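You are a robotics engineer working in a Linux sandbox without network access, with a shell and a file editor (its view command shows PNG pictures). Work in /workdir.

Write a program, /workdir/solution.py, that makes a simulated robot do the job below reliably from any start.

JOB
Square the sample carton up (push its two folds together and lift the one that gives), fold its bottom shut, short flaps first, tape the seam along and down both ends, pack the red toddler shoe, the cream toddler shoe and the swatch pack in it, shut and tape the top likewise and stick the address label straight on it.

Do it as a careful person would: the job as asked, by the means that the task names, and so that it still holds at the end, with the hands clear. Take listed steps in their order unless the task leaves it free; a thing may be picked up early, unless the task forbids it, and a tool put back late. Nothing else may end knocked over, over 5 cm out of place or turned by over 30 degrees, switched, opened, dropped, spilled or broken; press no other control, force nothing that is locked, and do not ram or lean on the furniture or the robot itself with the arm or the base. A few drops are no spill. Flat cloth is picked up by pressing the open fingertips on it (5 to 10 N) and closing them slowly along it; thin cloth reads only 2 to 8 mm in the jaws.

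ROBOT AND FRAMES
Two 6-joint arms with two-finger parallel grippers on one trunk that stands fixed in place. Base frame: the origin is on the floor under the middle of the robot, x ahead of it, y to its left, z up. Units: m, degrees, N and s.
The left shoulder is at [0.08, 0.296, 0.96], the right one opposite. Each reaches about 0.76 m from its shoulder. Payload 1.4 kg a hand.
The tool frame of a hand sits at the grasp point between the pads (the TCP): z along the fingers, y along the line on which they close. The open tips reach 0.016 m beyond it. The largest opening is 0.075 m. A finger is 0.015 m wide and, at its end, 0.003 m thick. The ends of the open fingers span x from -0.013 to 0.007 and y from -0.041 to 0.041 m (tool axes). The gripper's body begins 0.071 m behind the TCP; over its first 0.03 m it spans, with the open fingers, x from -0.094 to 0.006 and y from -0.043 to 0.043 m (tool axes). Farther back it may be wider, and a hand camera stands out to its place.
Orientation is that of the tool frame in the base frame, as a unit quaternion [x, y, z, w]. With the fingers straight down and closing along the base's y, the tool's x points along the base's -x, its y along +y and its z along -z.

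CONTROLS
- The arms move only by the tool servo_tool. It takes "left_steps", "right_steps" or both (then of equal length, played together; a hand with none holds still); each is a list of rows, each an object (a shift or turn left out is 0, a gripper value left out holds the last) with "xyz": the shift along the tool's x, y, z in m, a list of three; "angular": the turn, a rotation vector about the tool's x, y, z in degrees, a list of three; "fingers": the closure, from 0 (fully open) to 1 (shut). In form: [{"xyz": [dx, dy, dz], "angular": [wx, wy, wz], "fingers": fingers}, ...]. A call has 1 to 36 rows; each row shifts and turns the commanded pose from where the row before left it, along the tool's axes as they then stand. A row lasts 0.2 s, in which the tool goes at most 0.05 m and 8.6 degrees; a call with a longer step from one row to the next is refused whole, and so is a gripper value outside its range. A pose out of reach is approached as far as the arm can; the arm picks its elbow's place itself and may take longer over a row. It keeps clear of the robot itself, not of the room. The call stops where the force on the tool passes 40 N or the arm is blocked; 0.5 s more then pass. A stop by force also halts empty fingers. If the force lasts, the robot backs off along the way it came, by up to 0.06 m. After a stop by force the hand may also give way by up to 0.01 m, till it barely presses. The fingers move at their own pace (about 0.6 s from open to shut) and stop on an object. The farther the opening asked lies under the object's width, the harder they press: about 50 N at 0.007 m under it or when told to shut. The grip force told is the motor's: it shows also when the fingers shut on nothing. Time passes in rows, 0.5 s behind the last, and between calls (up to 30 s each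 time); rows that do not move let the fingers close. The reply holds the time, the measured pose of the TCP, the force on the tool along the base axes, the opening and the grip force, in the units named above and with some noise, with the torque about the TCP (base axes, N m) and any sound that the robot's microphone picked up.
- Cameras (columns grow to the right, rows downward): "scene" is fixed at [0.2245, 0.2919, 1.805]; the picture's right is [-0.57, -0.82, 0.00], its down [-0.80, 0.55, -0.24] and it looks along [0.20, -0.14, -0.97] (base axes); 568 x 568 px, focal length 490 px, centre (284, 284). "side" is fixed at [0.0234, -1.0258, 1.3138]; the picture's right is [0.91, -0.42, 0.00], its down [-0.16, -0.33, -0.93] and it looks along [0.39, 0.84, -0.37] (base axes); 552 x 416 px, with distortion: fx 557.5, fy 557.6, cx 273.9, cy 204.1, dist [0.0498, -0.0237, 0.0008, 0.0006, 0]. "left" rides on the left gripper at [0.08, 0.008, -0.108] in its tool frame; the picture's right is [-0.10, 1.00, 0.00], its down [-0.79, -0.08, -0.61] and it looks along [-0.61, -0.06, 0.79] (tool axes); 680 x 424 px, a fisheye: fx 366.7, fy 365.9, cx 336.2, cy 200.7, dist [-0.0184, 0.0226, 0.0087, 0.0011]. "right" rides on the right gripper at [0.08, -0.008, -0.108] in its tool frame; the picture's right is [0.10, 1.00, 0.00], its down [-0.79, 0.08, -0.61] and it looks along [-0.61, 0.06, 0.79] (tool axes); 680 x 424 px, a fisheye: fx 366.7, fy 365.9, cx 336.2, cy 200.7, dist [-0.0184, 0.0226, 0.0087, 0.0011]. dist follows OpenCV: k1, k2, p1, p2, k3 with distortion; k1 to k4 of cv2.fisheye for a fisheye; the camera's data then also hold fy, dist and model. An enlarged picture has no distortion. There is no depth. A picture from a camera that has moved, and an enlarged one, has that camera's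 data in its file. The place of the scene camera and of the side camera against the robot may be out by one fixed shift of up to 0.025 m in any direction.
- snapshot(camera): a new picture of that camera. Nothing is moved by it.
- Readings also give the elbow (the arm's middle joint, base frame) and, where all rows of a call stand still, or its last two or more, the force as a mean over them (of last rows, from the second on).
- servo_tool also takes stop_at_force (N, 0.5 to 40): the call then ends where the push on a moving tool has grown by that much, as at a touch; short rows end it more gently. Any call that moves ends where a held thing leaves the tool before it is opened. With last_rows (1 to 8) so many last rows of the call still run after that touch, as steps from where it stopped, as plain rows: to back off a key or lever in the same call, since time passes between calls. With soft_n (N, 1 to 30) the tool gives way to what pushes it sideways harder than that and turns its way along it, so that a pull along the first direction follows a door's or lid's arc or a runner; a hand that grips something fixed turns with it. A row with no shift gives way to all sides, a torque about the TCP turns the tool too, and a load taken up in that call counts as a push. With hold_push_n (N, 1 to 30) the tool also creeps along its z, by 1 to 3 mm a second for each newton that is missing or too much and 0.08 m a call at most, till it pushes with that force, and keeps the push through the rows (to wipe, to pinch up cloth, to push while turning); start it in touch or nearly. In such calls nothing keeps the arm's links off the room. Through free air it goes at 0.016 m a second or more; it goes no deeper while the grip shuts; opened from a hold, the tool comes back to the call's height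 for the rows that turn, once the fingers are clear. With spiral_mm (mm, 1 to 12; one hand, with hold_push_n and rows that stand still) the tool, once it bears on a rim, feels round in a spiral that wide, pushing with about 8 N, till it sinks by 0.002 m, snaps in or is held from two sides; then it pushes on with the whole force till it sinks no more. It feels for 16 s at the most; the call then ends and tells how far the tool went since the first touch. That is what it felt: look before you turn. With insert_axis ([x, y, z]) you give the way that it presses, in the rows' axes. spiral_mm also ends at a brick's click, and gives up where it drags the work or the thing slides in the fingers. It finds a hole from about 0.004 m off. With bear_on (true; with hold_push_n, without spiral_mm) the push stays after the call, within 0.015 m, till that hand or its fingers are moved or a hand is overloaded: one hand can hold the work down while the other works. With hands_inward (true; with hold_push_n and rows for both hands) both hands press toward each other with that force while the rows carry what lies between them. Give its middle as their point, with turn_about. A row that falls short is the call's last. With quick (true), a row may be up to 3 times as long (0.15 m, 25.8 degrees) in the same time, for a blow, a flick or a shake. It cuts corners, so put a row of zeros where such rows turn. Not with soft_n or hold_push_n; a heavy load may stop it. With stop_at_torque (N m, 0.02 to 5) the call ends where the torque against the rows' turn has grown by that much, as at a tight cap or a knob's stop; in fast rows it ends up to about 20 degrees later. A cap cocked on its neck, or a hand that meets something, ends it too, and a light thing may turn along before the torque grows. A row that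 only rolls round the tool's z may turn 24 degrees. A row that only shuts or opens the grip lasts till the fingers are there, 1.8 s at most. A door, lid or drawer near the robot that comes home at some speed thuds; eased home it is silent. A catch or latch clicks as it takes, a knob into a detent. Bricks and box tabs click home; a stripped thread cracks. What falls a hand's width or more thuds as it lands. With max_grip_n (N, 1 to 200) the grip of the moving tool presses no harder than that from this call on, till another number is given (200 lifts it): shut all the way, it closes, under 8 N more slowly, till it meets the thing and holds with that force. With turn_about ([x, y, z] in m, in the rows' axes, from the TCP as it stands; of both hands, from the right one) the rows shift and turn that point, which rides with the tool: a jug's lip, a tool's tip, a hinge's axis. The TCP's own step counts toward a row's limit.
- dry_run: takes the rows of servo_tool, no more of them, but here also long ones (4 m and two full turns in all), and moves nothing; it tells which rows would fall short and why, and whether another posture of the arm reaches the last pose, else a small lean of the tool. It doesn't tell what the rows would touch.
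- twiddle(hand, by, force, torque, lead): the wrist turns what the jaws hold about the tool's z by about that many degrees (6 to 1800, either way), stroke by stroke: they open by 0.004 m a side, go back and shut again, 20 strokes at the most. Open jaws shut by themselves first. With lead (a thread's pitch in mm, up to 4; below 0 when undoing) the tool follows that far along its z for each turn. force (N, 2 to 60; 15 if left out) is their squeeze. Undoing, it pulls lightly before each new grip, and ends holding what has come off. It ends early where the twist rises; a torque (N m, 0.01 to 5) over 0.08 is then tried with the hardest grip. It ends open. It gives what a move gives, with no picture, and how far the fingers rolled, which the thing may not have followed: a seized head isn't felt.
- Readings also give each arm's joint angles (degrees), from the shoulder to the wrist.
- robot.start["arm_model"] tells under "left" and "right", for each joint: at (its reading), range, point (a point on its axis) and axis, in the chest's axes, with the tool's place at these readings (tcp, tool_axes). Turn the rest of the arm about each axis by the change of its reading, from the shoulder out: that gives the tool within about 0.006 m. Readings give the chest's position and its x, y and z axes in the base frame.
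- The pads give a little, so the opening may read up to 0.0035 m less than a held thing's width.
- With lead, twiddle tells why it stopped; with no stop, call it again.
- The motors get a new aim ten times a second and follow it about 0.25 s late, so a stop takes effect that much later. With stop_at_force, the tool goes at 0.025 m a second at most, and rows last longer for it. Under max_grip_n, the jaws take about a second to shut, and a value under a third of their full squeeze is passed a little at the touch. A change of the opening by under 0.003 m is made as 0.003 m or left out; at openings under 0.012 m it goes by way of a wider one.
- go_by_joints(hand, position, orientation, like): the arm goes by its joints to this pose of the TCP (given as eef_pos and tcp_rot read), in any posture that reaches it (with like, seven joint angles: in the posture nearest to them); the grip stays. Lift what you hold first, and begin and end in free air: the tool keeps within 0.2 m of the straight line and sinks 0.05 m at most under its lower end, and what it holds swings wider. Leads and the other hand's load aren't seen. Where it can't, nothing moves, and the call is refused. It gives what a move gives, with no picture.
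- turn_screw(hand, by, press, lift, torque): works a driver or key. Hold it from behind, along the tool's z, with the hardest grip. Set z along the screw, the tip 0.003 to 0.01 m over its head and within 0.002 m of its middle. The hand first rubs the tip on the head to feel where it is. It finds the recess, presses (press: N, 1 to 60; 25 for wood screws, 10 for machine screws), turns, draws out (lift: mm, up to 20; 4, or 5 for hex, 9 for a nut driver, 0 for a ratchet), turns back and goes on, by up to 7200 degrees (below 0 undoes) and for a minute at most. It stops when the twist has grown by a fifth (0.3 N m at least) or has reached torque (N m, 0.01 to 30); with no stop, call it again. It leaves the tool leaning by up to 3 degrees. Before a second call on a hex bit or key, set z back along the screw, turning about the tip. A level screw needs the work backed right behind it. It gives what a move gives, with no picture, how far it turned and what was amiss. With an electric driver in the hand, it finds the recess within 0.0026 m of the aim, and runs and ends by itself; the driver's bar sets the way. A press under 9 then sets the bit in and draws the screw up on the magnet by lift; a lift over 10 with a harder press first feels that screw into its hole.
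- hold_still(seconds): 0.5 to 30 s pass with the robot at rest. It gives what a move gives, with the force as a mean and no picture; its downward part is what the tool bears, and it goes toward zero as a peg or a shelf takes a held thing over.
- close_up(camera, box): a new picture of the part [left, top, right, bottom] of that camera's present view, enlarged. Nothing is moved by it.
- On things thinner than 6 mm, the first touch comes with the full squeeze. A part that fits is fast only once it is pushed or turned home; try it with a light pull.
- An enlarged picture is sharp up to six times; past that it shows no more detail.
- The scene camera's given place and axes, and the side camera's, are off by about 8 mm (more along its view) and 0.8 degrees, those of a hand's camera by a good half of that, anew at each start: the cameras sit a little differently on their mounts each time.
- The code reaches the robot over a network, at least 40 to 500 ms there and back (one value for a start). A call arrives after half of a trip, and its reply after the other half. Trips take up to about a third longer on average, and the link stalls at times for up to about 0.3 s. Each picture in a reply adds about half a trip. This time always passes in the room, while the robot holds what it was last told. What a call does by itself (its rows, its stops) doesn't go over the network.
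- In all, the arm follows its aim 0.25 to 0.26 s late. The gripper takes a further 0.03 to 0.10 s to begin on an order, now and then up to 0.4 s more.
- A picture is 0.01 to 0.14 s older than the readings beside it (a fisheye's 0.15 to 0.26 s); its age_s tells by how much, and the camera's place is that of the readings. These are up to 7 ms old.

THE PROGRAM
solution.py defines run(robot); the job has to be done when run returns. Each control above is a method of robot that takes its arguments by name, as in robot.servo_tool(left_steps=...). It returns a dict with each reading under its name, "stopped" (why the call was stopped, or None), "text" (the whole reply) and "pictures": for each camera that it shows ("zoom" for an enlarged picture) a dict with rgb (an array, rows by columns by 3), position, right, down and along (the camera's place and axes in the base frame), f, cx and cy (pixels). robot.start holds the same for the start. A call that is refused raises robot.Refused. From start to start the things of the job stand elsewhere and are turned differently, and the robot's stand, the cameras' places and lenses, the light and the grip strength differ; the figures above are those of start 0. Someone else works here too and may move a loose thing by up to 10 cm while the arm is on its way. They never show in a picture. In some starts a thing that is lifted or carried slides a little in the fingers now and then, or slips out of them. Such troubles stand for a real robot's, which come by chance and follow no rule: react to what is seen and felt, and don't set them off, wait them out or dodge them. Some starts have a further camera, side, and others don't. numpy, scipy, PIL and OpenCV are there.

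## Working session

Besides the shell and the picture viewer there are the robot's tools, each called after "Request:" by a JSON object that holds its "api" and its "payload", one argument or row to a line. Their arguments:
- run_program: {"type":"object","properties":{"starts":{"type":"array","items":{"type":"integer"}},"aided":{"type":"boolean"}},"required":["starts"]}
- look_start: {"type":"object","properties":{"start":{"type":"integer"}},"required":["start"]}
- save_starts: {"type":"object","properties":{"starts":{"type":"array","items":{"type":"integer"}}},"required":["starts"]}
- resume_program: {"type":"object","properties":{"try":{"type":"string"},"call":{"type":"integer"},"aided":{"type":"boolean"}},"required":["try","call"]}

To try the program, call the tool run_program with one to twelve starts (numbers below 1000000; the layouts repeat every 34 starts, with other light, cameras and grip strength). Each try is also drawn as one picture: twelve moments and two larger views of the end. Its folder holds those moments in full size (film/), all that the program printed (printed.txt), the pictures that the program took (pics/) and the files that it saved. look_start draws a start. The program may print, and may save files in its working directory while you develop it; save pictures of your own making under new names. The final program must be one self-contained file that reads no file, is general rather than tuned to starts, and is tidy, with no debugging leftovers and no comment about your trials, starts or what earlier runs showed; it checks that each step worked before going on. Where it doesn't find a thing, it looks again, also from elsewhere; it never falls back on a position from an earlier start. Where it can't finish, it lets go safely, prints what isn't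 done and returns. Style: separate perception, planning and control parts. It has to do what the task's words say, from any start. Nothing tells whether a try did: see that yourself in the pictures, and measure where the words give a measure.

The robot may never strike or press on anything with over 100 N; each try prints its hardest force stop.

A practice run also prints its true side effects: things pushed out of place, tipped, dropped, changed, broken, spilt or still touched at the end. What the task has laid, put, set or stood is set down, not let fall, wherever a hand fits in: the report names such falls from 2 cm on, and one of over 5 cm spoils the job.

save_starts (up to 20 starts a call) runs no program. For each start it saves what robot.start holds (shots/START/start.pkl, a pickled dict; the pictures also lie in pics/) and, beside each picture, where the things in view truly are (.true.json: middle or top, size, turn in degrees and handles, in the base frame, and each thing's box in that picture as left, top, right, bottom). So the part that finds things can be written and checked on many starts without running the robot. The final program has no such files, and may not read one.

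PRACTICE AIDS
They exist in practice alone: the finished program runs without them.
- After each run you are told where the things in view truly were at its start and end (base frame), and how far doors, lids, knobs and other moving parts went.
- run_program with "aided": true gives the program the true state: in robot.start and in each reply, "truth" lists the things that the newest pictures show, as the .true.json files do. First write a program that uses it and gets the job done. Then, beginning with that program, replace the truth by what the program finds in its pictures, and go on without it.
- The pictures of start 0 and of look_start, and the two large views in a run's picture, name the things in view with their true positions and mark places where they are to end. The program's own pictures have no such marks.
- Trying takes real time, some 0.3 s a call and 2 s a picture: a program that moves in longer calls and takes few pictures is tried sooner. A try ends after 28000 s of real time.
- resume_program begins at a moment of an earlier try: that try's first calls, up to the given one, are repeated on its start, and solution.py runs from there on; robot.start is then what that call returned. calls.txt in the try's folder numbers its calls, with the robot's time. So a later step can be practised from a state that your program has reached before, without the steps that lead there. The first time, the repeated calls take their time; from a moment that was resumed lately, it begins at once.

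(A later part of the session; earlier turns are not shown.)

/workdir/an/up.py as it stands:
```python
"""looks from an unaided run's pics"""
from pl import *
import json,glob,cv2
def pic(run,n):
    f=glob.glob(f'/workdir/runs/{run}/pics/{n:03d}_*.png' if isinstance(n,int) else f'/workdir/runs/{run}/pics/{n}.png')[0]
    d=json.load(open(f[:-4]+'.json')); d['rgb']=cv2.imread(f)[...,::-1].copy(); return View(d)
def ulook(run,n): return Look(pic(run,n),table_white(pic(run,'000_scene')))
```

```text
truly, at the start (base frame, m): sample carton middle [0.408, -0.026, 0.742], turned -86.0 degrees; toddler shoe middle [0.495, 0.313, 0.762], turned -1.0 degrees; sample carton inside top [0.363, -0.029, 0.828], turned -86.0 degrees; toddler shoe middle [0.446, 0.435, 0.763], turned 82.0 degrees; swatch pack middle [0.62, 0.401, 0.752], turned 119.0 degrees; address label middle [0.393, -0.402, 0.815], turned -88.0 degrees; label feeder middle [0.419, -0.401, 0.777], turned -88.0 degrees; sample carton right bottom flap middle [0.334, -0.237, 0.745], turned to -0.0 degrees (shut 90.0, open 0.0); red tape gun middle [0.519, 0.187, 0.769], turned 7.0 degrees; sample carton back bottom flap middle [0.327, -0.203, 0.752], turned to 0.0 degrees (shut 90.0, open 0.0); sample carton back wall middle [0.421, -0.195, 0.752], turned to 178.0 degrees (shut 90.0, open 0.0); sample carton left bottom flap middle [0.315, 0.002, 0.749], turned to 0.0 degrees (shut 90.0, open 0.0); sample carton left wall middle [0.405, 0.009, 0.749], turned to 2.0 degrees (shut 90.0, open 0.0); sample carton left top flap middle [0.495, 0.016, 0.749], turned to 0.0 degrees (shut 90.0, open 0.0); sample carton front bottom flap middle [0.314, -0.033, 0.742], turned to 0.0 degrees (shut 90.0, open 0.0); sample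 carton back top flap middle [0.514, -0.188, 0.752], turned to 0.0 degrees (shut 90.0, open 0.0)
truly, at the end (base frame, m): sample carton middle [0.389, -0.044, 0.792], turned 65.0 degrees; toddler shoe middle [0.455, -0.025, 0.768], turned 62.0 degrees; sample carton inside top [0.468, -0.081, 0.748], turned 65.0 degrees; toddler shoe middle [0.515, -0.054, 0.769], turned 66.0 degrees; swatch pack middle [0.428, -0.149, 0.76], turned 71.0 degrees; address label middle [0.434, -0.071, 0.845], turned -25.0 degrees; label feeder middle [0.419, -0.401, 0.777], turned -88.0 degrees; cream jar middle [0.338, -0.776, 0.763], turned -92.0 degrees
truly, parts that move: sample carton right bottom flap turns from 90 (shut) to 0 (open) degrees: -0 at the start, -0 to 162.4 on the way, 89.7 at the end; sample carton back bottom flap turns from 90 (shut) to 0 (open) degrees: 0 at the start, -4.3 to 90.7 on the way, 90 at the end; sample carton back wall turns from 90 (shut) to 0 (open) degrees: 178 at the start, 45 to 178 on the way, 91 at the end; sample carton left bottom flap turns from 90 (shut) to 0 (open) degrees: 0 at the start, 0 to 153.5 on the way, 89.7 at the end; sample carton left wall turns from 90 (shut) to 0 (open) degrees: 2 at the start, 2 to 135 on the way, 89 at the end; sample carton left top flap turns from 90 (shut) to 0 (open) degrees: 0 at the start, 0 to 115.6 on the way, 89.9 at the end; sample carton front bottom flap turns from 90 (shut) to 0 (open) degrees: 0 at the start, 0 to 90.8 on the way, 90 at the end; sample carton back top flap turns from 90 (shut) to 0 (open) degrees: 0 at the start, -1.5 to 90.3 on the way, 90.2 at the end
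Trying again: the fingers do not get round the cream shoe.
The carton is packed, taped and labelled.

start 222: the program ran to its end; ended at 1523 s after 563 calls; force stops 0; side effects: none; picture: runs/110_start222/film.png
truly, at the start (base frame, m): toddler shoe middle [0.422, 0.257, 0.762], turned -2.0 degrees; sample carton inside top [0.428, -0.049, 0.828], turned -94.0 degrees; toddler shoe middle [0.508, 0.386, 0.763], turned 136.0 degrees; swatch pack middle [0.637, 0.3, 0.752], turned -94.0 degrees; address label middle [0.413, -0.439, 0.815], turned -94.0 degrees; sample carton front bottom flap middle [0.379, -0.046, 0.742], turned to 0.0 degrees (shut 90.0, open 0.0); sample carton back bottom flap middle [0.368, -0.216, 0.752], turned to 0.0 degrees (shut 90.0, open 0.0); sample carton left bottom flap middle [0.385, -0.011, 0.749], turned to 0.0 degrees (shut 90.0, open 0.0); sample carton right bottom flap middle [0.37, -0.251, 0.745], turned to -0.0 degrees (shut 90.0, open 0.0); sample carton back wall middle [0.462, -0.222, 0.752], turned to 178.0 degrees (shut 90.0, open 0.0); sample carton left wall middle [0.475, -0.017, 0.749], turned to 2.0 degrees (shut 90.0, open 0.0); sample carton left top flap middle [0.564, -0.023, 0.749], turned to 0.0 degrees (shut 90.0, open 0.0); sample carton front top flap middle [0.566, -0.058, 0.742], turned to 0.0 degrees (shut 90.0, open 0.0); sample carton back top flap middle [0.555, -0.228, 0.752], turned to 0.0 degrees (shut 90.0, open 0.0); sample carton right top flap middle [0.549, -0.263, 0.745], turned to -0.0 degrees (shut 90.0, open 0.0); red tape gun middle [0.498, 0.135, 0.769], turned 6.0 degrees
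truly, at the end (base frame, m): sample carton middle [0.354, -0.107, 0.792], turned 61.0 degrees; toddler shoe middle [0.423, -0.093, 0.768], turned 59.0 degrees; sample carton inside top [0.43, -0.149, 0.748], turned 61.0 degrees; toddler shoe middle [0.476, -0.129, 0.768], turned -122.0 degrees; swatch pack middle [0.389, -0.217, 0.76], turned 62.0 degrees; address label middle [0.397, -0.128, 0.845], turned -28.0 degrees; label feeder middle [0.439, -0.441, 0.777], turned -93.0 degrees; sample carton left wall middle [0.372, -0.254, 0.792], turned to 88.4 degrees (shut 90.0, open 0.0); sample carton left top flap middle [0.392, -0.216, 0.839], turned to 89.9 degrees (shut 90.0, open 0.0); cream jar middle [0.291, -0.827, 0.763], turned -94.0 degrees
truly, parts that move: sample carton front bottom flap turns from 90 (shut) to 0 (open) degrees: 0 at the start, 0 to 90.7 on the way, 90 at the end; sample carton back bottom flap turns from 90 (shut) to 0 (open) degrees: 0 at the start, -5 to 90.8 on the way, 90 at the end; sample carton left bottom flap turns from 90 (shut) to 0 (open) degrees: 0 at the start, 0 to 148.3 on the way, 89.7 at the end; sample carton right bottom flap turns from 90 (shut) to 0 (open) degrees: -0 at the start, -0 to 164.2 on the way, 89.7 at the end; sample carton back wall turns from 90 (shut) to 0 (open) degrees: 178 at the start, 45 to 178 on the way, 91.6 at the end; sample carton left wall turns from 90 (shut) to 0 (open) degrees: 2 at the start, 2 to 135 on the way, 88.4 at the end; sample carton left top flap turns from 90 (shut) to 0 (open) degrees: 0 at the start, 0 to 114.2 on the way, 89.9 at the end; sample carton front top flap turns from 90 (shut) to 0 (open) degrees: 0 at the start, 0 to 90.3 on the way, 89.9 at the end
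The carton is packed, taped and labelled.

start 223: the program ran to its end; ended at 1800 s after 705 calls; force stops 1, the hardest at 41 N; side effects: none; picture: runs/110_start223/film.png
truly, at the start (base frame, m): toddler shoe middle [0.409, 0.349, 0.762], turned 2.0 degrees; sample carton inside top [0.442, 0.053, 0.828], turned -116.0 degrees; toddler shoe middle [0.435, 0.478, 0.763], turned -149.0 degrees; swatch pack middle [0.58, 0.446, 0.752], turned 51.0 degrees; address label middle [0.394, -0.405, 0.815], turned -66.0 degrees; label feeder middle [0.418, -0.394, 0.777], turned -66.0 degrees; sample carton right wall middle [0.393, -0.152, 0.745], turned to 2.0 degrees (shut 90.0, open 0.0); sample carton right bottom flap middle [0.312, -0.112, 0.745], turned to -0.0 degrees (shut 90.0, open 0.0); sample carton back wall middle [0.408, -0.12, 0.752], turned to 178.0 degrees (shut 90.0, open 0.0); sample carton back top flap middle [0.493, -0.16, 0.752], turned to 0.0 degrees (shut 90.0, open 0.0); sample carton back bottom flap middle [0.324, -0.079, 0.752], turned to 0.0 degrees (shut 90.0, open 0.0); cream jar middle [0.3, -0.753, 0.763], turned -91.0 degrees
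truly, at the end (base frame, m): sample carton middle [0.293, -0.19, 0.792], turned 111.0 degrees; toddler shoe middle [0.311, -0.14, 0.768], turned 109.0 degrees; sample carton inside top [0.375, -0.16, 0.748], turned 111.0 degrees; toddler shoe middle [0.385, -0.127, 0.768], turned -70.0 degrees; swatch pack middle [0.398, -0.239, 0.76], turned -71.0 degrees; address label middle [0.339, -0.168, 0.845], turned 18.0 degrees; label feeder middle [0.425, -0.413, 0.777], turned -80.0 degrees; cream jar middle [0.3, -0.753, 0.763], turned -91.0 degrees; sample carton left top flap middle [0.404, -0.235, 0.839], turned to 89.9 degrees (shut 90.0, open 0.0); sample carton left wall middle [0.418, -0.276, 0.792], turned to 91.0 degrees (shut 90.0, open 0.0); sample carton front top flap middle [0.334, -0.175, 0.843], turned to 90.2 degrees (shut 90.0, open 0.0); buffing brush middle [0.376, -0.79, 0.761], turned -87.0 degrees; cream jar middle [0.298, -0.833, 0.763], turned -91.0 degrees
truly, parts that move: sample carton right wall turns from 90 (shut) to 0 (open) degrees: 2 at the start, 2 to 135 on the way, 91 at the end; sample carton right bottom flap turns from 90 (shut) to 0 (open) degrees: -0 at the start, -0.1 to 156.3 on the way, 89.7 at the end; sample carton back wall turns from 90 (shut) to 0 (open) degrees: 178 at the start, 45 to 178 on the way, 89 at the end; sample carton back top flap turns from 90 (shut) to 0 (open) degrees: 0 at the start, -3.6 to 90.3 on the way, 90.2 at the end; sample carton back bottom flap turns from 90 (shut) to 0 (open) degrees: 0 at the start, -5.2 to 90.4 on the way, 90 at the end; sample carton front bottom flap turns from 90 (shut) to 0 (open) degrees: 0 at the start, 0 to 90.5 on the way, 90 at the end; sample carton left bottom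 flap turns from 90 (shut) to 0 (open) degrees: 0 at the start, 0 to 160.2 on the way, 89.7 at the end; sample carton left wall turns from 90 (shut) to 0 (open) degrees: 2 at the start, 2 to 135 on the way, 91 at the end
Trying again: stopped in row 7 (right hand): the arm was blocked; the commanded pose is now the measured one.
Trying again: stopped in row 23 (left hand): the force on the tool passed its limit at 41 N (the readings are from after the stop); the commanded pose is now the measured one.
Trying again: a flap does not go down.
The carton is packed, taped and labelled.

start 224: the program ran to its end; ended at 1494 s after 542 calls; force stops 0; side effects: none; picture: runs/110_start224/film.png
truly, at the start (base frame, m): toddler shoe middle [0.519, 0.392, 0.762], turned 8.0 degrees; sample carton inside top [0.47, -0.065, 0.828], turned -85.0 degrees; toddler shoe middle [0.484, 0.291, 0.763], turned -10.0 degrees; swatch pack middle [0.629, 0.284, 0.752], turned -14.0 degrees; address label middle [0.343, -0.423, 0.815], turned -115.0 degrees; label feeder middle [0.366, -0.434, 0.777], turned -115.0 degrees; sample carton right bottom flap middle [0.444, -0.274, 0.745], turned to -0.0 degrees (shut 90.0, open 0.0); sample carton back bottom flap middle [0.437, -0.239, 0.752], turned to 0.0 degrees (shut 90.0, open 0.0); sample carton right wall middle [0.533, -0.266, 0.745], turned to 2.0 degrees (shut 90.0, open 0.0); sample carton back wall middle [0.53, -0.231, 0.752], turned to 178.0 degrees (shut 90.0, open 0.0)
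truly, at the end (base frame, m): sample carton middle [0.419, -0.136, 0.792], turned 99.0 degrees; toddler shoe middle [0.468, -0.095, 0.769], turned 92.0 degrees; sample carton inside top [0.504, -0.123, 0.748], turned 99.0 degrees; toddler shoe middle [0.526, -0.084, 0.769], turned 97.0 degrees; swatch pack middle [0.518, -0.198, 0.76], turned -81.0 degrees; address label middle [0.456, -0.131, 0.845], turned 10.0 degrees; label feeder middle [0.366, -0.434, 0.777], turned -115.0 degrees; cream jar middle [0.282, -0.847, 0.763], turned -96.0 degrees
truly, parts that move: sample carton right bottom flap turns from 90 (shut) to 0 (open) degrees: -0 at the start, -0 to 162.7 on the way, 89.7 at the end; sample carton back bottom flap turns from 90 (shut) to 0 (open) degrees: 0 at the start, -5.4 to 90.6 on the way, 90 at the end; sample carton right wall turns from 90 (shut) to 0 (open) degrees: 2 at the start, 2 to 135 on the way, 90.4 at the end; sample carton back wall turns from 90 (shut) to 0 (open) degrees: 178 at the start, 45 to 178 on the way, 89.6 at the end; sample carton left bottom flap turns from 90 (shut) to 0 (open) degrees: 0 at the start, 0 to 155.2 on the way, 89.7 at the end; sample carton front bottom flap turns from 90 (shut) to 0 (open) degrees: 0 at the start, 0 to 90.7 on the way, 90 at the end; sample carton left wall turns from 90 (shut) to 0 (open) degrees: 2 at the start, 2 to 135 on the way, 90.4 at the end; sample carton left top flap turns from 90 (shut) to 0 (open) degrees: 0 at the start, -0.7 to 112.5 on the way, 89.9 at the end
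The carton is packed, taped and labelled.

start 225: the program ran to its end; ended at 1452 s after 561 calls; force stops 0; side effects: none; picture: runs/110_start225/film.png
truly, at the start (base frame, m): sample carton middle [0.44, 0.048, 0.742], turned -103.0 degrees; toddler shoe middle [0.367, 0.402, 0.762], turned 19.0 degrees; sample carton inside top [0.397, 0.058, 0.828], turned -103.0 degrees; toddler shoe middle [0.38, 0.571, 0.763], turned -112.0 degrees; swatch pack middle [0.517, 0.483, 0.752], turned 26.0 degrees; address label middle [0.536, -0.287, 0.815], turned -110.0 degrees; sample carton back bottom flap middle [0.311, -0.097, 0.752], turned to 0.0 degrees (shut 90.0, open 0.0); sample carton front bottom flap middle [0.349, 0.068, 0.742], turned to 0.0 degrees (shut 90.0, open 0.0); sample carton left bottom flap middle [0.36, 0.102, 0.749], turned to 0.0 degrees (shut 90.0, open 0.0); sample carton right bottom flap middle [0.307, -0.132, 0.745], turned to -0.0 degrees (shut 90.0, open 0.0); sample carton back wall middle [0.403, -0.118, 0.752], turned to 178.0 degrees (shut 90.0, open 0.0); sample carton left wall middle [0.448, 0.082, 0.749], turned to 2.0 degrees (shut 90.0, open 0.0); sample carton right wall middle [0.395, -0.152, 0.745], turned to 2.0 degrees (shut 90.0, open 0.0); sample carton back top flap middle [0.494, -0.139, 0.752], turned to 0.0 degrees (shut 90.0, open 0.0); sample carton front top flap middle [0.532, 0.027, 0.742], turned to 0.0 degrees (shut 90.0, open 0.0); sample carton left top flap middle [0.536, 0.062, 0.749], turned to 0.0 degrees (shut 90.0, open 0.0)
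truly, at the end (base frame, m): sample carton middle [0.329, -0.05, 0.792], turned 61.0 degrees; toddler shoe middle [0.399, -0.04, 0.768], turned 61.0 degrees; sample carton inside top [0.405, -0.092, 0.748], turned 61.0 degrees; toddler shoe middle [0.451, -0.068, 0.768], turned -122.0 degrees; swatch pack middle [0.367, -0.152, 0.76], turned -117.0 degrees; address label middle [0.378, -0.067, 0.845], turned -26.0 degrees; cream jar middle [0.381, -0.709, 0.763], turned -85.0 degrees; sample carton left wall middle [0.347, -0.197, 0.792], turned to 88.2 degrees (shut 90.0, open 0.0); cream jar middle [0.388, -0.788, 0.763], turned -85.0 degrees; buffing brush middle [0.461, -0.737, 0.761], turned -81.0 degrees; sample carton left top flap middle [0.367, -0.158, 0.839], turned to 90.0 degrees (shut 90.0, open 0.0); red tape gun middle [0.443, 0.256, 0.769], turned 19.0 degrees
truly, parts that move: sample carton back bottom flap turns from 90 (shut) to 0 (open) degrees: 0 at the start, -8.1 to 90.5 on the way, 90 at the end; sample carton front bottom flap turns from 90 (shut) to 0 (open) degrees: 0 at the start, -0.1 to 90.6 on the way, 90 at the end; sample carton left bottom flap turns from 90 (shut) to 0 (open) degrees: 0 at the start, 0 to 164.6 on the way, 89.7 at the end; sample carton right bottom flap turns from 90 (shut) to 0 (open) degrees: -0 at the start, -0 to 159.7 on the way, 89.7 at the end; sample carton back wall turns from 90 (shut) to 0 (open) degrees: 178 at the start, 45 to 178 on the way, 91.8 at the end; sample carton left wall turns from 90 (shut) to 0 (open) degrees: 2 at the start, 2 to 135 on the way, 88.2 at the end; sample carton right wall turns from 90 (shut) to 0 (open) degrees: 2 at the start, 2 to 135 on the way, 88.2 at the end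; sample carton back top flap turns from 90 (shut) to 0 (open) degrees: 0 at the start, -1.4 to 90.3 on the way, 90.2 at the end
Trying again: the fingers missed the red shoe.
The carton is packed, taped and labelled.

start 226: the program ran to its end; ended at 1461 s after 537 calls; force stops 0; side effects: none; picture: runs/110_start226/film.png
truly, at the start (base frame, m): sample carton middle [0.378, -0.087, 0.742], turned -97.0 degrees; toddler shoe middle [0.331, 0.417, 0.762], turned -54.0 degrees; sample carton inside top [0.334, -0.082, 0.828], turned -97.0 degrees; toddler shoe middle [0.516, 0.447, 0.763], turned 161.0 degrees; swatch pack middle [0.542, 0.315, 0.752], turned -171.0 degrees; address label middle [0.417, -0.452, 0.815], turned -122.0 degrees; sample carton left bottom flap middle [0.293, -0.042, 0.749], turned to 0.0 degrees (shut 90.0, open 0.0); sample carton front bottom flap middle [0.285, -0.076, 0.742], turned to 0.0 degrees (shut 90.0, open 0.0); sample carton left wall middle [0.382, -0.052, 0.749], turned to 2.0 degrees (shut 90.0, open 0.0); sample carton back bottom flap middle [0.265, -0.245, 0.752], turned to 0.0 degrees (shut 90.0, open 0.0); sample carton left top flap middle [0.472, -0.063, 0.749], turned to 0.0 degrees (shut 90.0, open 0.0); sample carton back wall middle [0.358, -0.256, 0.752], turned to 178.0 degrees (shut 90.0, open 0.0); sample carton front top flap middle [0.471, -0.098, 0.742], turned to 0.0 degrees (shut 90.0, open 0.0); sample carton right bottom flap middle [0.264, -0.28, 0.745], turned to -0.0 degrees (shut 90.0, open 0.0); sample carton right wall middle [0.354, -0.291, 0.745], turned to 2.0 degrees (shut 90.0, open 0.0); sample carton back top flap middle [0.451, -0.267, 0.752],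 turned to 0.0 degrees (shut 90.0, open 0.0)
truly, at the end (base frame, m): sample carton middle [0.346, -0.157, 0.792], turned 66.0 degrees; toddler shoe middle [0.414, -0.135, 0.768], turned -113.0 degrees; sample carton inside top [0.425, -0.193, 0.748], turned 66.0 degrees; toddler shoe middle [0.475, -0.166, 0.768], turned -114.0 degrees; swatch pack middle [0.397, -0.264, 0.76], turned 67.0 degrees; address label middle [0.396, -0.167, 0.845], turned -26.0 degrees; label feeder middle [0.439, -0.466, 0.777], turned -122.0 degrees; sample carton left wall middle [0.376, -0.302, 0.792], turned to 88.3 degrees (shut 90.0, open 0.0); sample carton left top flap middle [0.392, -0.262, 0.839], turned to 89.9 degrees (shut 90.0, open 0.0); cream jar middle [0.195, -0.813, 0.763], turned -95.0 degrees; buffing brush middle [0.269, -0.854, 0.761], turned -91.0 degrees; sample carton left bottom flap middle [0.392, -0.262, 0.745], turned to 89.7 degrees (shut 90.0, open 0.0); sample carton front top flap middle [0.385, -0.175, 0.843], turned to 90.1 degrees (shut 90.0, open 0.0)
truly, parts that move: sample carton left bottom flap turns from 90 (shut) to 0 (open) degrees: 0 at the start, 0 to 150 on the way, 89.7 at the end; sample carton front bottom flap turns from 90 (shut) to 0 (open) degrees: 0 at the start, 0 to 90.8 on the way, 90 at the end; sample carton left wall turns from 90 (shut) to 0 (open) degrees: 2 at the start, 2 to 135 on the way, 88.3 at the end; sample carton back bottom flap turns from 90 (shut) to 0 (open) degrees: 0 at the start, -5.8 to 90.7 on the way, 90 at the end; sample carton left top flap turns from 90 (shut) to 0 (open) degrees: 0 at the start, -1.9 to 114.6 on the way, 89.9 at the end; sample carton back wall turns from 90 (shut) to 0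 (open) degrees: 178 at the start, 45 to 178 on the way, 91.7 at the end; sample carton front top flap turns from 90 (shut) to 0 (open) degrees: 0 at the start, -0.4 to 90.3 on the way, 90.1 at the end; sample carton right bottom flap turns from 90 (shut) to 0 (open) degrees: -0 at the start, -0 to 162.7 on the way, 89.7 at the end
The carton is packed, taped and labelled.

start 227: the program ran to its end; ended at 1578 s after 567 calls; force stops 0; side effects: none; picture: runs/110_start227/film.png
truly, at the start (base frame, m): sample carton middle [0.458, -0.035, 0.742], turned -90.0 degrees; toddler shoe middle [0.386, 0.269, 0.762], turned 2.0 degrees; sample carton inside top [0.414, -0.035, 0.828], turned -90.0 degrees; toddler shoe middle [0.358, 0.425, 0.763], turned -87.0 degrees; swatch pack middle [0.521, 0.392, 0.752], turned -117.0 degrees; address label middle [0.426, -0.425, 0.815], turned -90.0 degrees; red tape gun middle [0.471, 0.154, 0.769], turned 10.0 degrees; label feeder middle [0.452, -0.425, 0.777], turned -90.0 degrees; sample carton left bottom flap middle [0.368, -0.001, 0.749], turned to 0.0 degrees (shut 90.0, open 0.0); sample carton left wall middle [0.458, 0.0, 0.749], turned to 2.0 degrees (shut 90.0, open 0.0); sample carton front bottom flap middle [0.364, -0.036, 0.742], turned to 0.0 degrees (shut 90.0, open 0.0); sample carton right bottom flap middle [0.37, -0.241, 0.745], turned to -0.0 degrees (shut 90.0, open 0.0); sample carton back bottom flap middle [0.365, -0.206, 0.752], turned to 0.0 degrees (shut 90.0, open 0.0); sample carton left top flap middle [0.548, 0.001, 0.749], turned to 0.0 degrees (shut 90.0, open 0.0); sample carton back wall middle [0.459, -0.205, 0.752], turned to 178.0 degrees (shut 90.0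, open 0.0); sample carton front top flap middle [0.552, -0.035, 0.742], turned to 0.0 degrees (shut 90.0, open 0.0)
truly, at the end (base frame, m): sample carton middle [0.345, -0.148, 0.792], turned 69.0 degrees; toddler shoe middle [0.405, -0.122, 0.768], turned 66.0 degrees; sample carton inside top [0.426, -0.18, 0.748], turned 69.0 degrees; toddler shoe middle [0.475, -0.148, 0.768], turned -110.0 degrees; swatch pack middle [0.397, -0.253, 0.76], turned 71.0 degrees; address label middle [0.388, -0.168, 0.845], turned -20.0 degrees; label feeder middle [0.452, -0.425, 0.777], turned -90.0 degrees; sample carton left wall middle [0.383, -0.291, 0.792], turned to 88.3 degrees (shut 90.0, open 0.0); sample carton left top flap middle [0.397, -0.25, 0.839], turned to 89.9 degrees (shut 90.0, open 0.0); cream jar middle [0.331, -0.821, 0.763], turned -90.0 degrees; sample carton left bottom flap middle [0.397, -0.25, 0.745], turned to 89.7 degrees (shut 90.0, open 0.0); sample carton front top flap middle [0.385, -0.164, 0.843], turned to 89.9 degrees (shut 90.0, open 0.0)
truly, parts that move: sample carton left bottom flap turns from 90 (shut) to 0 (open) degrees: 0 at the start, 0 to 153.9 on the way, 89.7 at the end; sample carton left wall turns from 90 (shut) to 0 (open) degrees: 2 at the start, 2 to 135 on the way, 88.3 at the end; sample carton front bottom flap turns from 90 (shut) to 0 (open) degrees: 0 at the start, 0 to 90.9 on the way, 90 at the end; sample carton right bottom flap turns from 90 (shut) to 0 (open) degrees: -0 at the start, -0 to 164.2 on the way, 89.7 at the end; sample carton back bottom flap turns from 90 (shut) to 0 (open) degrees: 0 at the start, -4.6 to 90.9 on the way, 90 at the end; sample carton left top flap turns from 90 (shut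) to 0 (open) degrees: 0 at the start, -0.6 to 115.7 on the way, 89.9 at the end; sample carton back wall turns from 90 (shut) to 0 (open) degrees: 178 at the start, 45 to 178 on the way, 91.7 at the end; sample carton front top flap turns from 90 (shut) to 0 (open) degrees: 0 at the start, 0 to 90.3 on the way, 89.9 at the end
The carton is packed, taped and labelled.

start 228: the program ran to its end; ended at 1643 s after 571 calls; force stops 0; side effects: none; picture: runs/110_start228/film.png
truly, at the start (base frame, m): sample carton middle [0.505, 0.061, 0.742], turned -83.0 degrees; toddler shoe middle [0.399, 0.356, 0.762], turned 9.0 degrees; sample carton inside top [0.46, 0.056, 0.828], turned -83.0 degrees; toddler shoe middle [0.345, 0.504, 0.763], turned -35.0 degrees; swatch pack middle [0.511, 0.423, 0.752], turned 116.0 degrees; address label middle [0.516, -0.33, 0.815], turned -83.0 degrees; sample carton back bottom flap middle [0.432, -0.118, 0.752], turned to 0.0 degrees (shut 90.0, open 0.0); sample carton front bottom flap middle [0.411, 0.05, 0.742], turned to 0.0 degrees (shut 90.0, open 0.0); sample carton right bottom flap middle [0.44, -0.153, 0.745], turned to -0.0 degrees (shut 90.0, open 0.0); sample carton left bottom flap middle [0.411, 0.086, 0.749], turned to 0.0 degrees (shut 90.0, open 0.0); red tape gun middle [0.496, 0.251, 0.769], turned 17.0 degrees; sample carton back wall middle [0.525, -0.107, 0.752], turned to 178.0 degrees (shut 90.0, open 0.0); sample carton left wall middle [0.501, 0.096, 0.749], turned to 2.0 degrees (shut 90.0, open 0.0); sample carton back top flap middle [0.618, -0.096, 0.752], turned to 0.0 degrees (shut 90.0, open 0.0); sample carton left top flap middle [0.59, 0.107, 0.749], turned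 to 0.0 degrees (shut 90.0, open 0.0); sample carton front top flap middle [0.598, 0.073, 0.742], turned to 0.0 degrees (shut 90.0, open 0.0)
truly, at the end (base frame, m): sample carton middle [0.402, -0.035, 0.792], turned 62.0 degrees; toddler shoe middle [0.468, -0.02, 0.768], turned 60.0 degrees; sample carton inside top [0.478, -0.076, 0.748], turned 62.0 degrees; toddler shoe middle [0.527, -0.056, 0.768], turned -113.0 degrees; swatch pack middle [0.445, -0.143, 0.76], turned 63.0 degrees; address label middle [0.442, -0.065, 0.845], turned -27.0 degrees; cream jar middle [0.466, -0.734, 0.763], turned -83.0 degrees
truly, parts that move: sample carton back bottom flap turns from 90 (shut) to 0 (open) degrees: 0 at the start, -8.1 to 90.5 on the way, 90 at the end; sample carton front bottom flap turns from 90 (shut) to 0 (open) degrees: 0 at the start, 0 to 90.4 on the way, 90 at the end; sample carton right bottom flap turns from 90 (shut) to 0 (open) degrees: -0 at the start, -0 to 158.9 on the way, 89.7 at the end; sample carton left bottom flap turns from 90 (shut) to 0 (open) degrees: 0 at the start, 0 to 157.9 on the way, 89.7 at the end; sample carton back wall turns from 90 (shut) to 0 (open) degrees: 178 at the start, 45 to 178 on the way, 92.3 at the end; sample carton left wall turns from 90 (shut) to 0 (open) degrees: 2 at the start, 2 to 135 on the way, 87.7 at the end; sample carton back top flap turns from 90 (shut) to 0 (open) degrees: 0 at the start, -2.3 to 90.3 on the way, 90.2 at the end; sample carton left top flap turns from 90 (shut) to 0 (open) degrees: 0 at the start, -0.8 to 115 on the way, 89.9 at the end
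Trying again: the fingers missed the cream shoe.
The carton is packed, taped and labelled.

start 229: the program ran to its end; ended at 1694 s after 631 calls; force stops 0; side effects: none; picture: runs/110_start229/film.png
truly, at the start (base frame, m): sample carton middle [0.463, -0.128, 0.742], turned -79.0 degrees; toddler shoe middle [0.397, 0.223, 0.762], turned 5.0 degrees; sample carton inside top [0.419, -0.136, 0.828], turned -79.0 degrees; toddler shoe middle [0.372, 0.372, 0.763], turned 76.0 degrees; swatch pack middle [0.566, 0.24, 0.752], turned -36.0 degrees; address label middle [0.495, -0.483, 0.815], turned -76.0 degrees; sample carton left bottom flap middle [0.368, -0.11, 0.749], turned to 0.0 degrees (shut 90.0, open 0.0); sample carton front bottom flap middle [0.371, -0.146, 0.742], turned to 0.0 degrees (shut 90.0, open 0.0); sample carton left wall middle [0.457, -0.093, 0.749], turned to 2.0 degrees (shut 90.0, open 0.0); sample carton back bottom flap middle [0.403, -0.313, 0.752], turned to 0.0 degrees (shut 90.0, open 0.0); red tape gun middle [0.504, 0.09, 0.769], turned -7.0 degrees; sample carton right bottom flap middle [0.414, -0.346, 0.745], turned to -0.0 degrees (shut 90.0, open 0.0); sample carton back wall middle [0.495, -0.295, 0.752], turned to 178.0 degrees (shut 90.0, open 0.0); sample carton left top flap middle [0.545, -0.076, 0.749], turned to 0.0 degrees (shut 90.0, open 0.0); sample carton front top flap middle [0.555, -0.11, 0.742], turned to 0.0 degrees (shut 90.0, open 0.0); sample carton back top flap middle [0.588, -0.277, 0.752], turned to 0.0 degrees (shut 90.0, open 0.0)
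truly, at the end (base frame, m): sample carton middle [0.338, -0.101, 0.792], turned 56.0 degrees; toddler shoe middle [0.399, -0.102, 0.768], turned 51.0 degrees; sample carton inside top [0.41, -0.149, 0.748], turned 56.0 degrees; toddler shoe middle [0.457, -0.134, 0.768], turned -123.0 degrees; swatch pack middle [0.374, -0.207, 0.76], turned -124.0 degrees; address label middle [0.38, -0.119, 0.845], turned -32.0 degrees; sample carton left wall middle [0.342, -0.25, 0.792], turned to 89.3 degrees (shut 90.0, open 0.0); sample carton left top flap middle [0.366, -0.213, 0.839], turned to 89.9 degrees (shut 90.0, open 0.0); label feeder middle [0.52, -0.477, 0.777], turned -76.0 degrees
truly, parts that move: sample carton left bottom flap turns from 90 (shut) to 0 (open) degrees: 0 at the start, 0 to 164.6 on the way, 89.7 at the end; sample carton front bottom flap turns from 90 (shut) to 0 (open) degrees: 0 at the start, 0 to 90.9 on the way, 90 at the end; sample carton left wall turns from 90 (shut) to 0 (open) degrees: 2 at the start, 2 to 135 on the way, 89.3 at the end; sample carton back bottom flap turns from 90 (shut) to 0 (open) degrees: 0 at the start, -15 to 90.9 on the way, 90 at the end; sample carton right bottom flap turns from 90 (shut) to 0 (open) degrees: -0 at the start, -0 to 158.2 on the way, 89.7 at the end; sample carton back wall turns from 90 (shut) to 0 (open) degrees: 178 at the start, 45 to 178 on the way, 90.7 at the end; sample carton left top flap turns from 90 (shut) to 0 (open) degrees: 0 at the start, -1.5 to 115.4 on the way, 89.9 at the end; sample carton front top flap turns from 90 (shut) to 0 (open) degrees: 0 at the start, 0 to 90.3 on the way, 90.2 at the end
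Trying again: what the fingers held has left them.
Trying again: the roller has left the carton.
The carton is packed, taped and labelled.
```

```bash
cd /workdir; cat src/[a-e]_*.py | cmp - solution.py && cmp solution.py runs/110_start218/solution.py && echo "solution = src = run 110"; cd an; cat legs.py; python3 lab2.py 110; python3 legs.py 110 218 219 220 221 222 223
```

```text
solution = src = run 110
"""legs.py RUN starts.. -> for unaided runs: rectified top and camera-facing end wall of the shut carton after each strip"""
from up import *
import sys,os
from multiprocessing import Pool
def rect(view,origin,u,v,w,h):
    g=np.stack(np.meshgrid(np.linspace(0,1,w),np.linspace(0,1,h)),-1)
    p=view.project(origin+g[...,:1]*u+g[...,1:]*v).astype(np.float32)
    im=cv2.remap(view.rgb,p[...,0],p[...,1],cv2.INTER_LINEAR).astype(float)
    return (im*150/np.median(im[...,0])).clip(0,255).astype(np.uint8)
def one(run):
    out=[]; white=table_white(pic(run,'000_scene'))
    for f in sorted(glob.glob(f'/workdir/runs/{run}/pics/*_zoom.png')):
        n=int(os.path.basename(f).split('_')[0])
        if n<100: continue
        v=pic(run,n); c=v.on_level(np.array(v.rgb.shape[1::-1])/2,TABLE+0.1); r=v.pixel_size(c)*v.rgb.shape[0]/2
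        if not 0.185<r<0.235: continue
        look=Look(v,white)
        if look.brown[200:360,200:360].mean()<0.9: continue
        best=None
        for lower in (OPEN,SHUT):
            s=Carton(ZERO,-100,SHUT,lower); s=replace(s,centre=at_height(v.on_level(np.array(v.rgb.shape[1::-1])/2,s.middle[2]),TABLE))
            if (lower==OPEN)!=(len([o for o in out])<2 or n<out[1][0]+60): continue
            best=find_carton(look,s,most_hidden=1)
        if not best: continue
        k=best; sg=np.sign((v.origin-k.centre)@k.along)
        top=rect(v,k.spot(-.13,.095,k.top),k.along*.26,-k.across*.19,170,124)
        end=rect(v,k.spot(sg*.124,-.095,k.top+.01),k.across*.19,-UP*.125,170,124)
        im=np.hstack([top,end])[...,::-1].copy(); cv2.putText(im,f'{run[9:]}:{n} {"L" if sg<0 else "R"}',(3,13),0,.42,(0,255,255),1); out.append((n,im))
    return [im for _,im in out]
if __name__=='__main__':
    rows=Pool(2).map(one,[f'{sys.argv[1]}_start{s}' for s in sys.argv[2:]]); m=max(map(len,rows)); print([len(r) for r in rows])
    z=np.zeros((124,340,3),np.uint8)
    cv2.imwrite('/workdir/pics/a.png',np.vstack([np.hstack(r+[z]*(m-len(r))) for r in rows]))
110 218 596 3.6 (7,-47) | 599 2.2 (-1,-38) | 611 0.9 (-1,-43) | 618 1.1 (-2,-44) | 620 0.9 (-1,-43) h -117
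110 219 621 -9.2 (-2,-30) | 624 1.6 (-11,-38) | 636 1.0 (-11,-38) | 644 0.8 (-11,-39) | 646 1.0 (-11,-38) h -119
110 220 600 3.5 (7,-33) | 612 2.1 (3,-40) | 620 2.3 (2,-40) | 622 1.9 (2,-40) h -123
110 221 607 2.8 (5,-35) | 617 -0.2 (6,-36) | 624 -0.1 (6,-37) | 626 -0.2 (6,-36) h -114
110 222 596 3.8 (11,-38) | 599 1.9 (-1,-35) | 610 0.2 (-1,-38) | 616 0.0 (-1,-39) | 618 0.1 (-1,-39) | 620 0.4 (-1,-39) h -119
110 223 739 -2.6 (-7,-37) | 742 1.3 (-8,-37) | 754 -2.7 (-7,-38) | 760 -2.7 (-7,-38) | 762 -2.5 (-7,-38) | 764 -2.6 (-7,-38) h -70
110 224 579 1.1 (1,-41) | 590 1.2 (-2,-50) | 596 1.3 (-1,-50) | 598 1.1 (-2,-50) h -81
110 225 591 3.2 (4,-45) | 594 2.5 (-1,-34) | 607 2.6 (-6,-36) | 617 2.4 (-7,-36) | 619 2.5 (-6,-36) h -119
110 226 570 4.7 (-1,-38) | 573 1.0 (-5,-36) | 585 -1.6 (-8,-37) | 592 -1.8 (-8,-38) | 594 -1.6 (-8,-37) h -115
110 227 600 1.1 (4,-37) | 613 0.7 (4,-38) | 619 0.5 (4,-39) | 621 0.9 (4,-39) | 623 0.9 (4,-39) h -111
110 228 607 3.3 (12,-36) | 619 0.4 (10,-37) | 625 0.5 (10,-37) | 628 0.6 (10,-37) h -118
110 229 665 -3.1 (-3,-31) | 668 1.0 (-10,-35) | 678 2.6 (-6,-42) | 689 2.4 (-6,-42) | 691 2.6 (-6,-42) h -125
[4, 4, 4, 4, 4, 4]
```

View /workdir/pics/a.png

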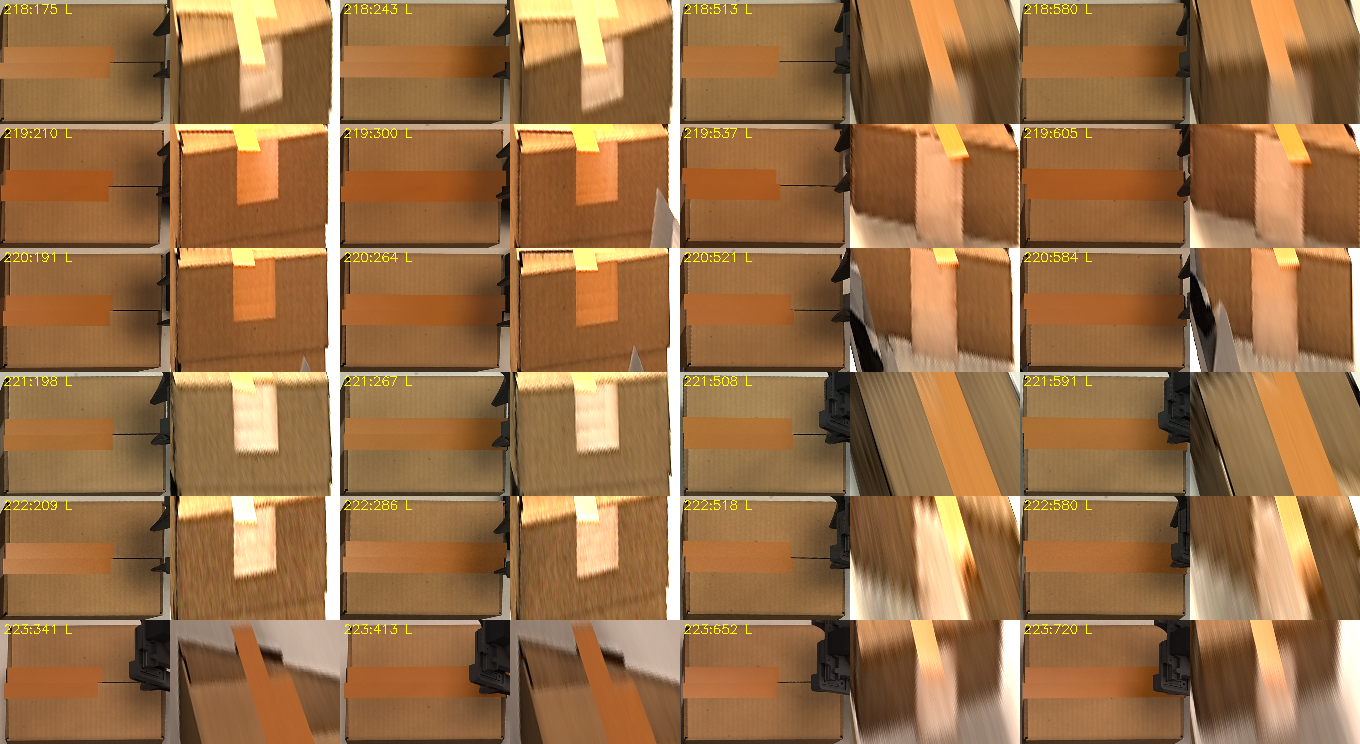

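```bash
cd /workdir/an; python3 legs.py 110 224 225 226 227 228 229; ls ../runs/110_start221/film ../runs/110_start223/film
```

```text
[4, 4, 4, 4, 4, 4]
../runs/110_start221/film:
00_0s.png
01_39s.png
02_100s.png
03_151s.png
04_223s.png
05_377s.png
06_518s.png
07_814s.png
08_957s.png
09_1133s.png
10_1398s.png
11_1580s.png

../runs/110_start223/film:
00_0s.png
01_41s.png
02_109s.png
03_173s.png
04_278s.png
05_398s.png
06_630s.png
07_869s.png
08_1075s.png
09_1269s.png
10_1569s.png
11_1800s.png
```

View /workdir/pics/a.png

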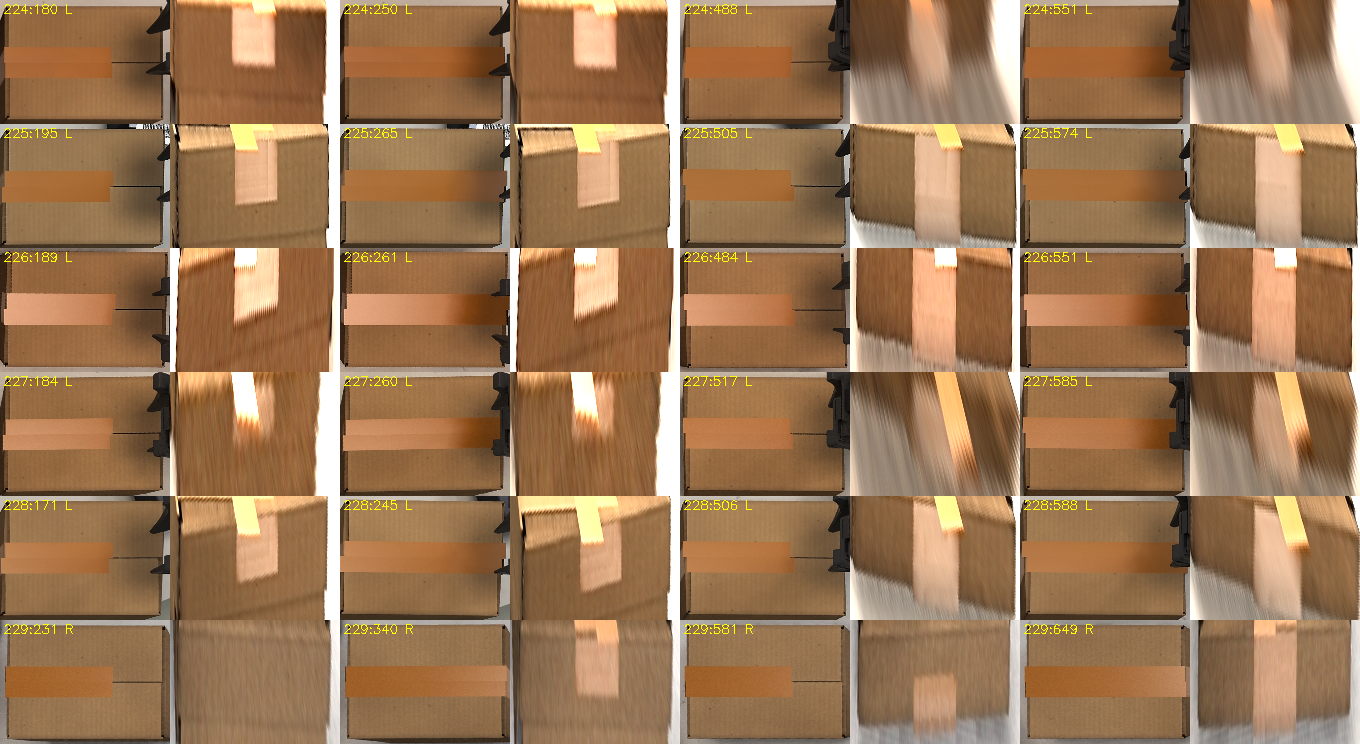

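```bash
cd /workdir; python3 - <<'EOF'
import cv2,glob,numpy as np
ims=[]
for s in range(218,230):
    f=sorted(glob.glob(f'runs/110_start{s}/pics/*_zoom.png'))[-1]; im=cv2.resize(cv2.imread(f),(400,400),interpolation=cv2.INTER_AREA)
    cv2.putText(im,str(s),(4,18),0,.6,(0,255,255),2); ims.append(im)
cv2.imwrite('pics/ends110.png',np.vstack([np.hstack(ims[i:i+4]) for i in range(0,12,4)]))
EOF
grep -n -i "stop\|block" runs/110_start223/calls.txt | head
```

```text
(no output)
```

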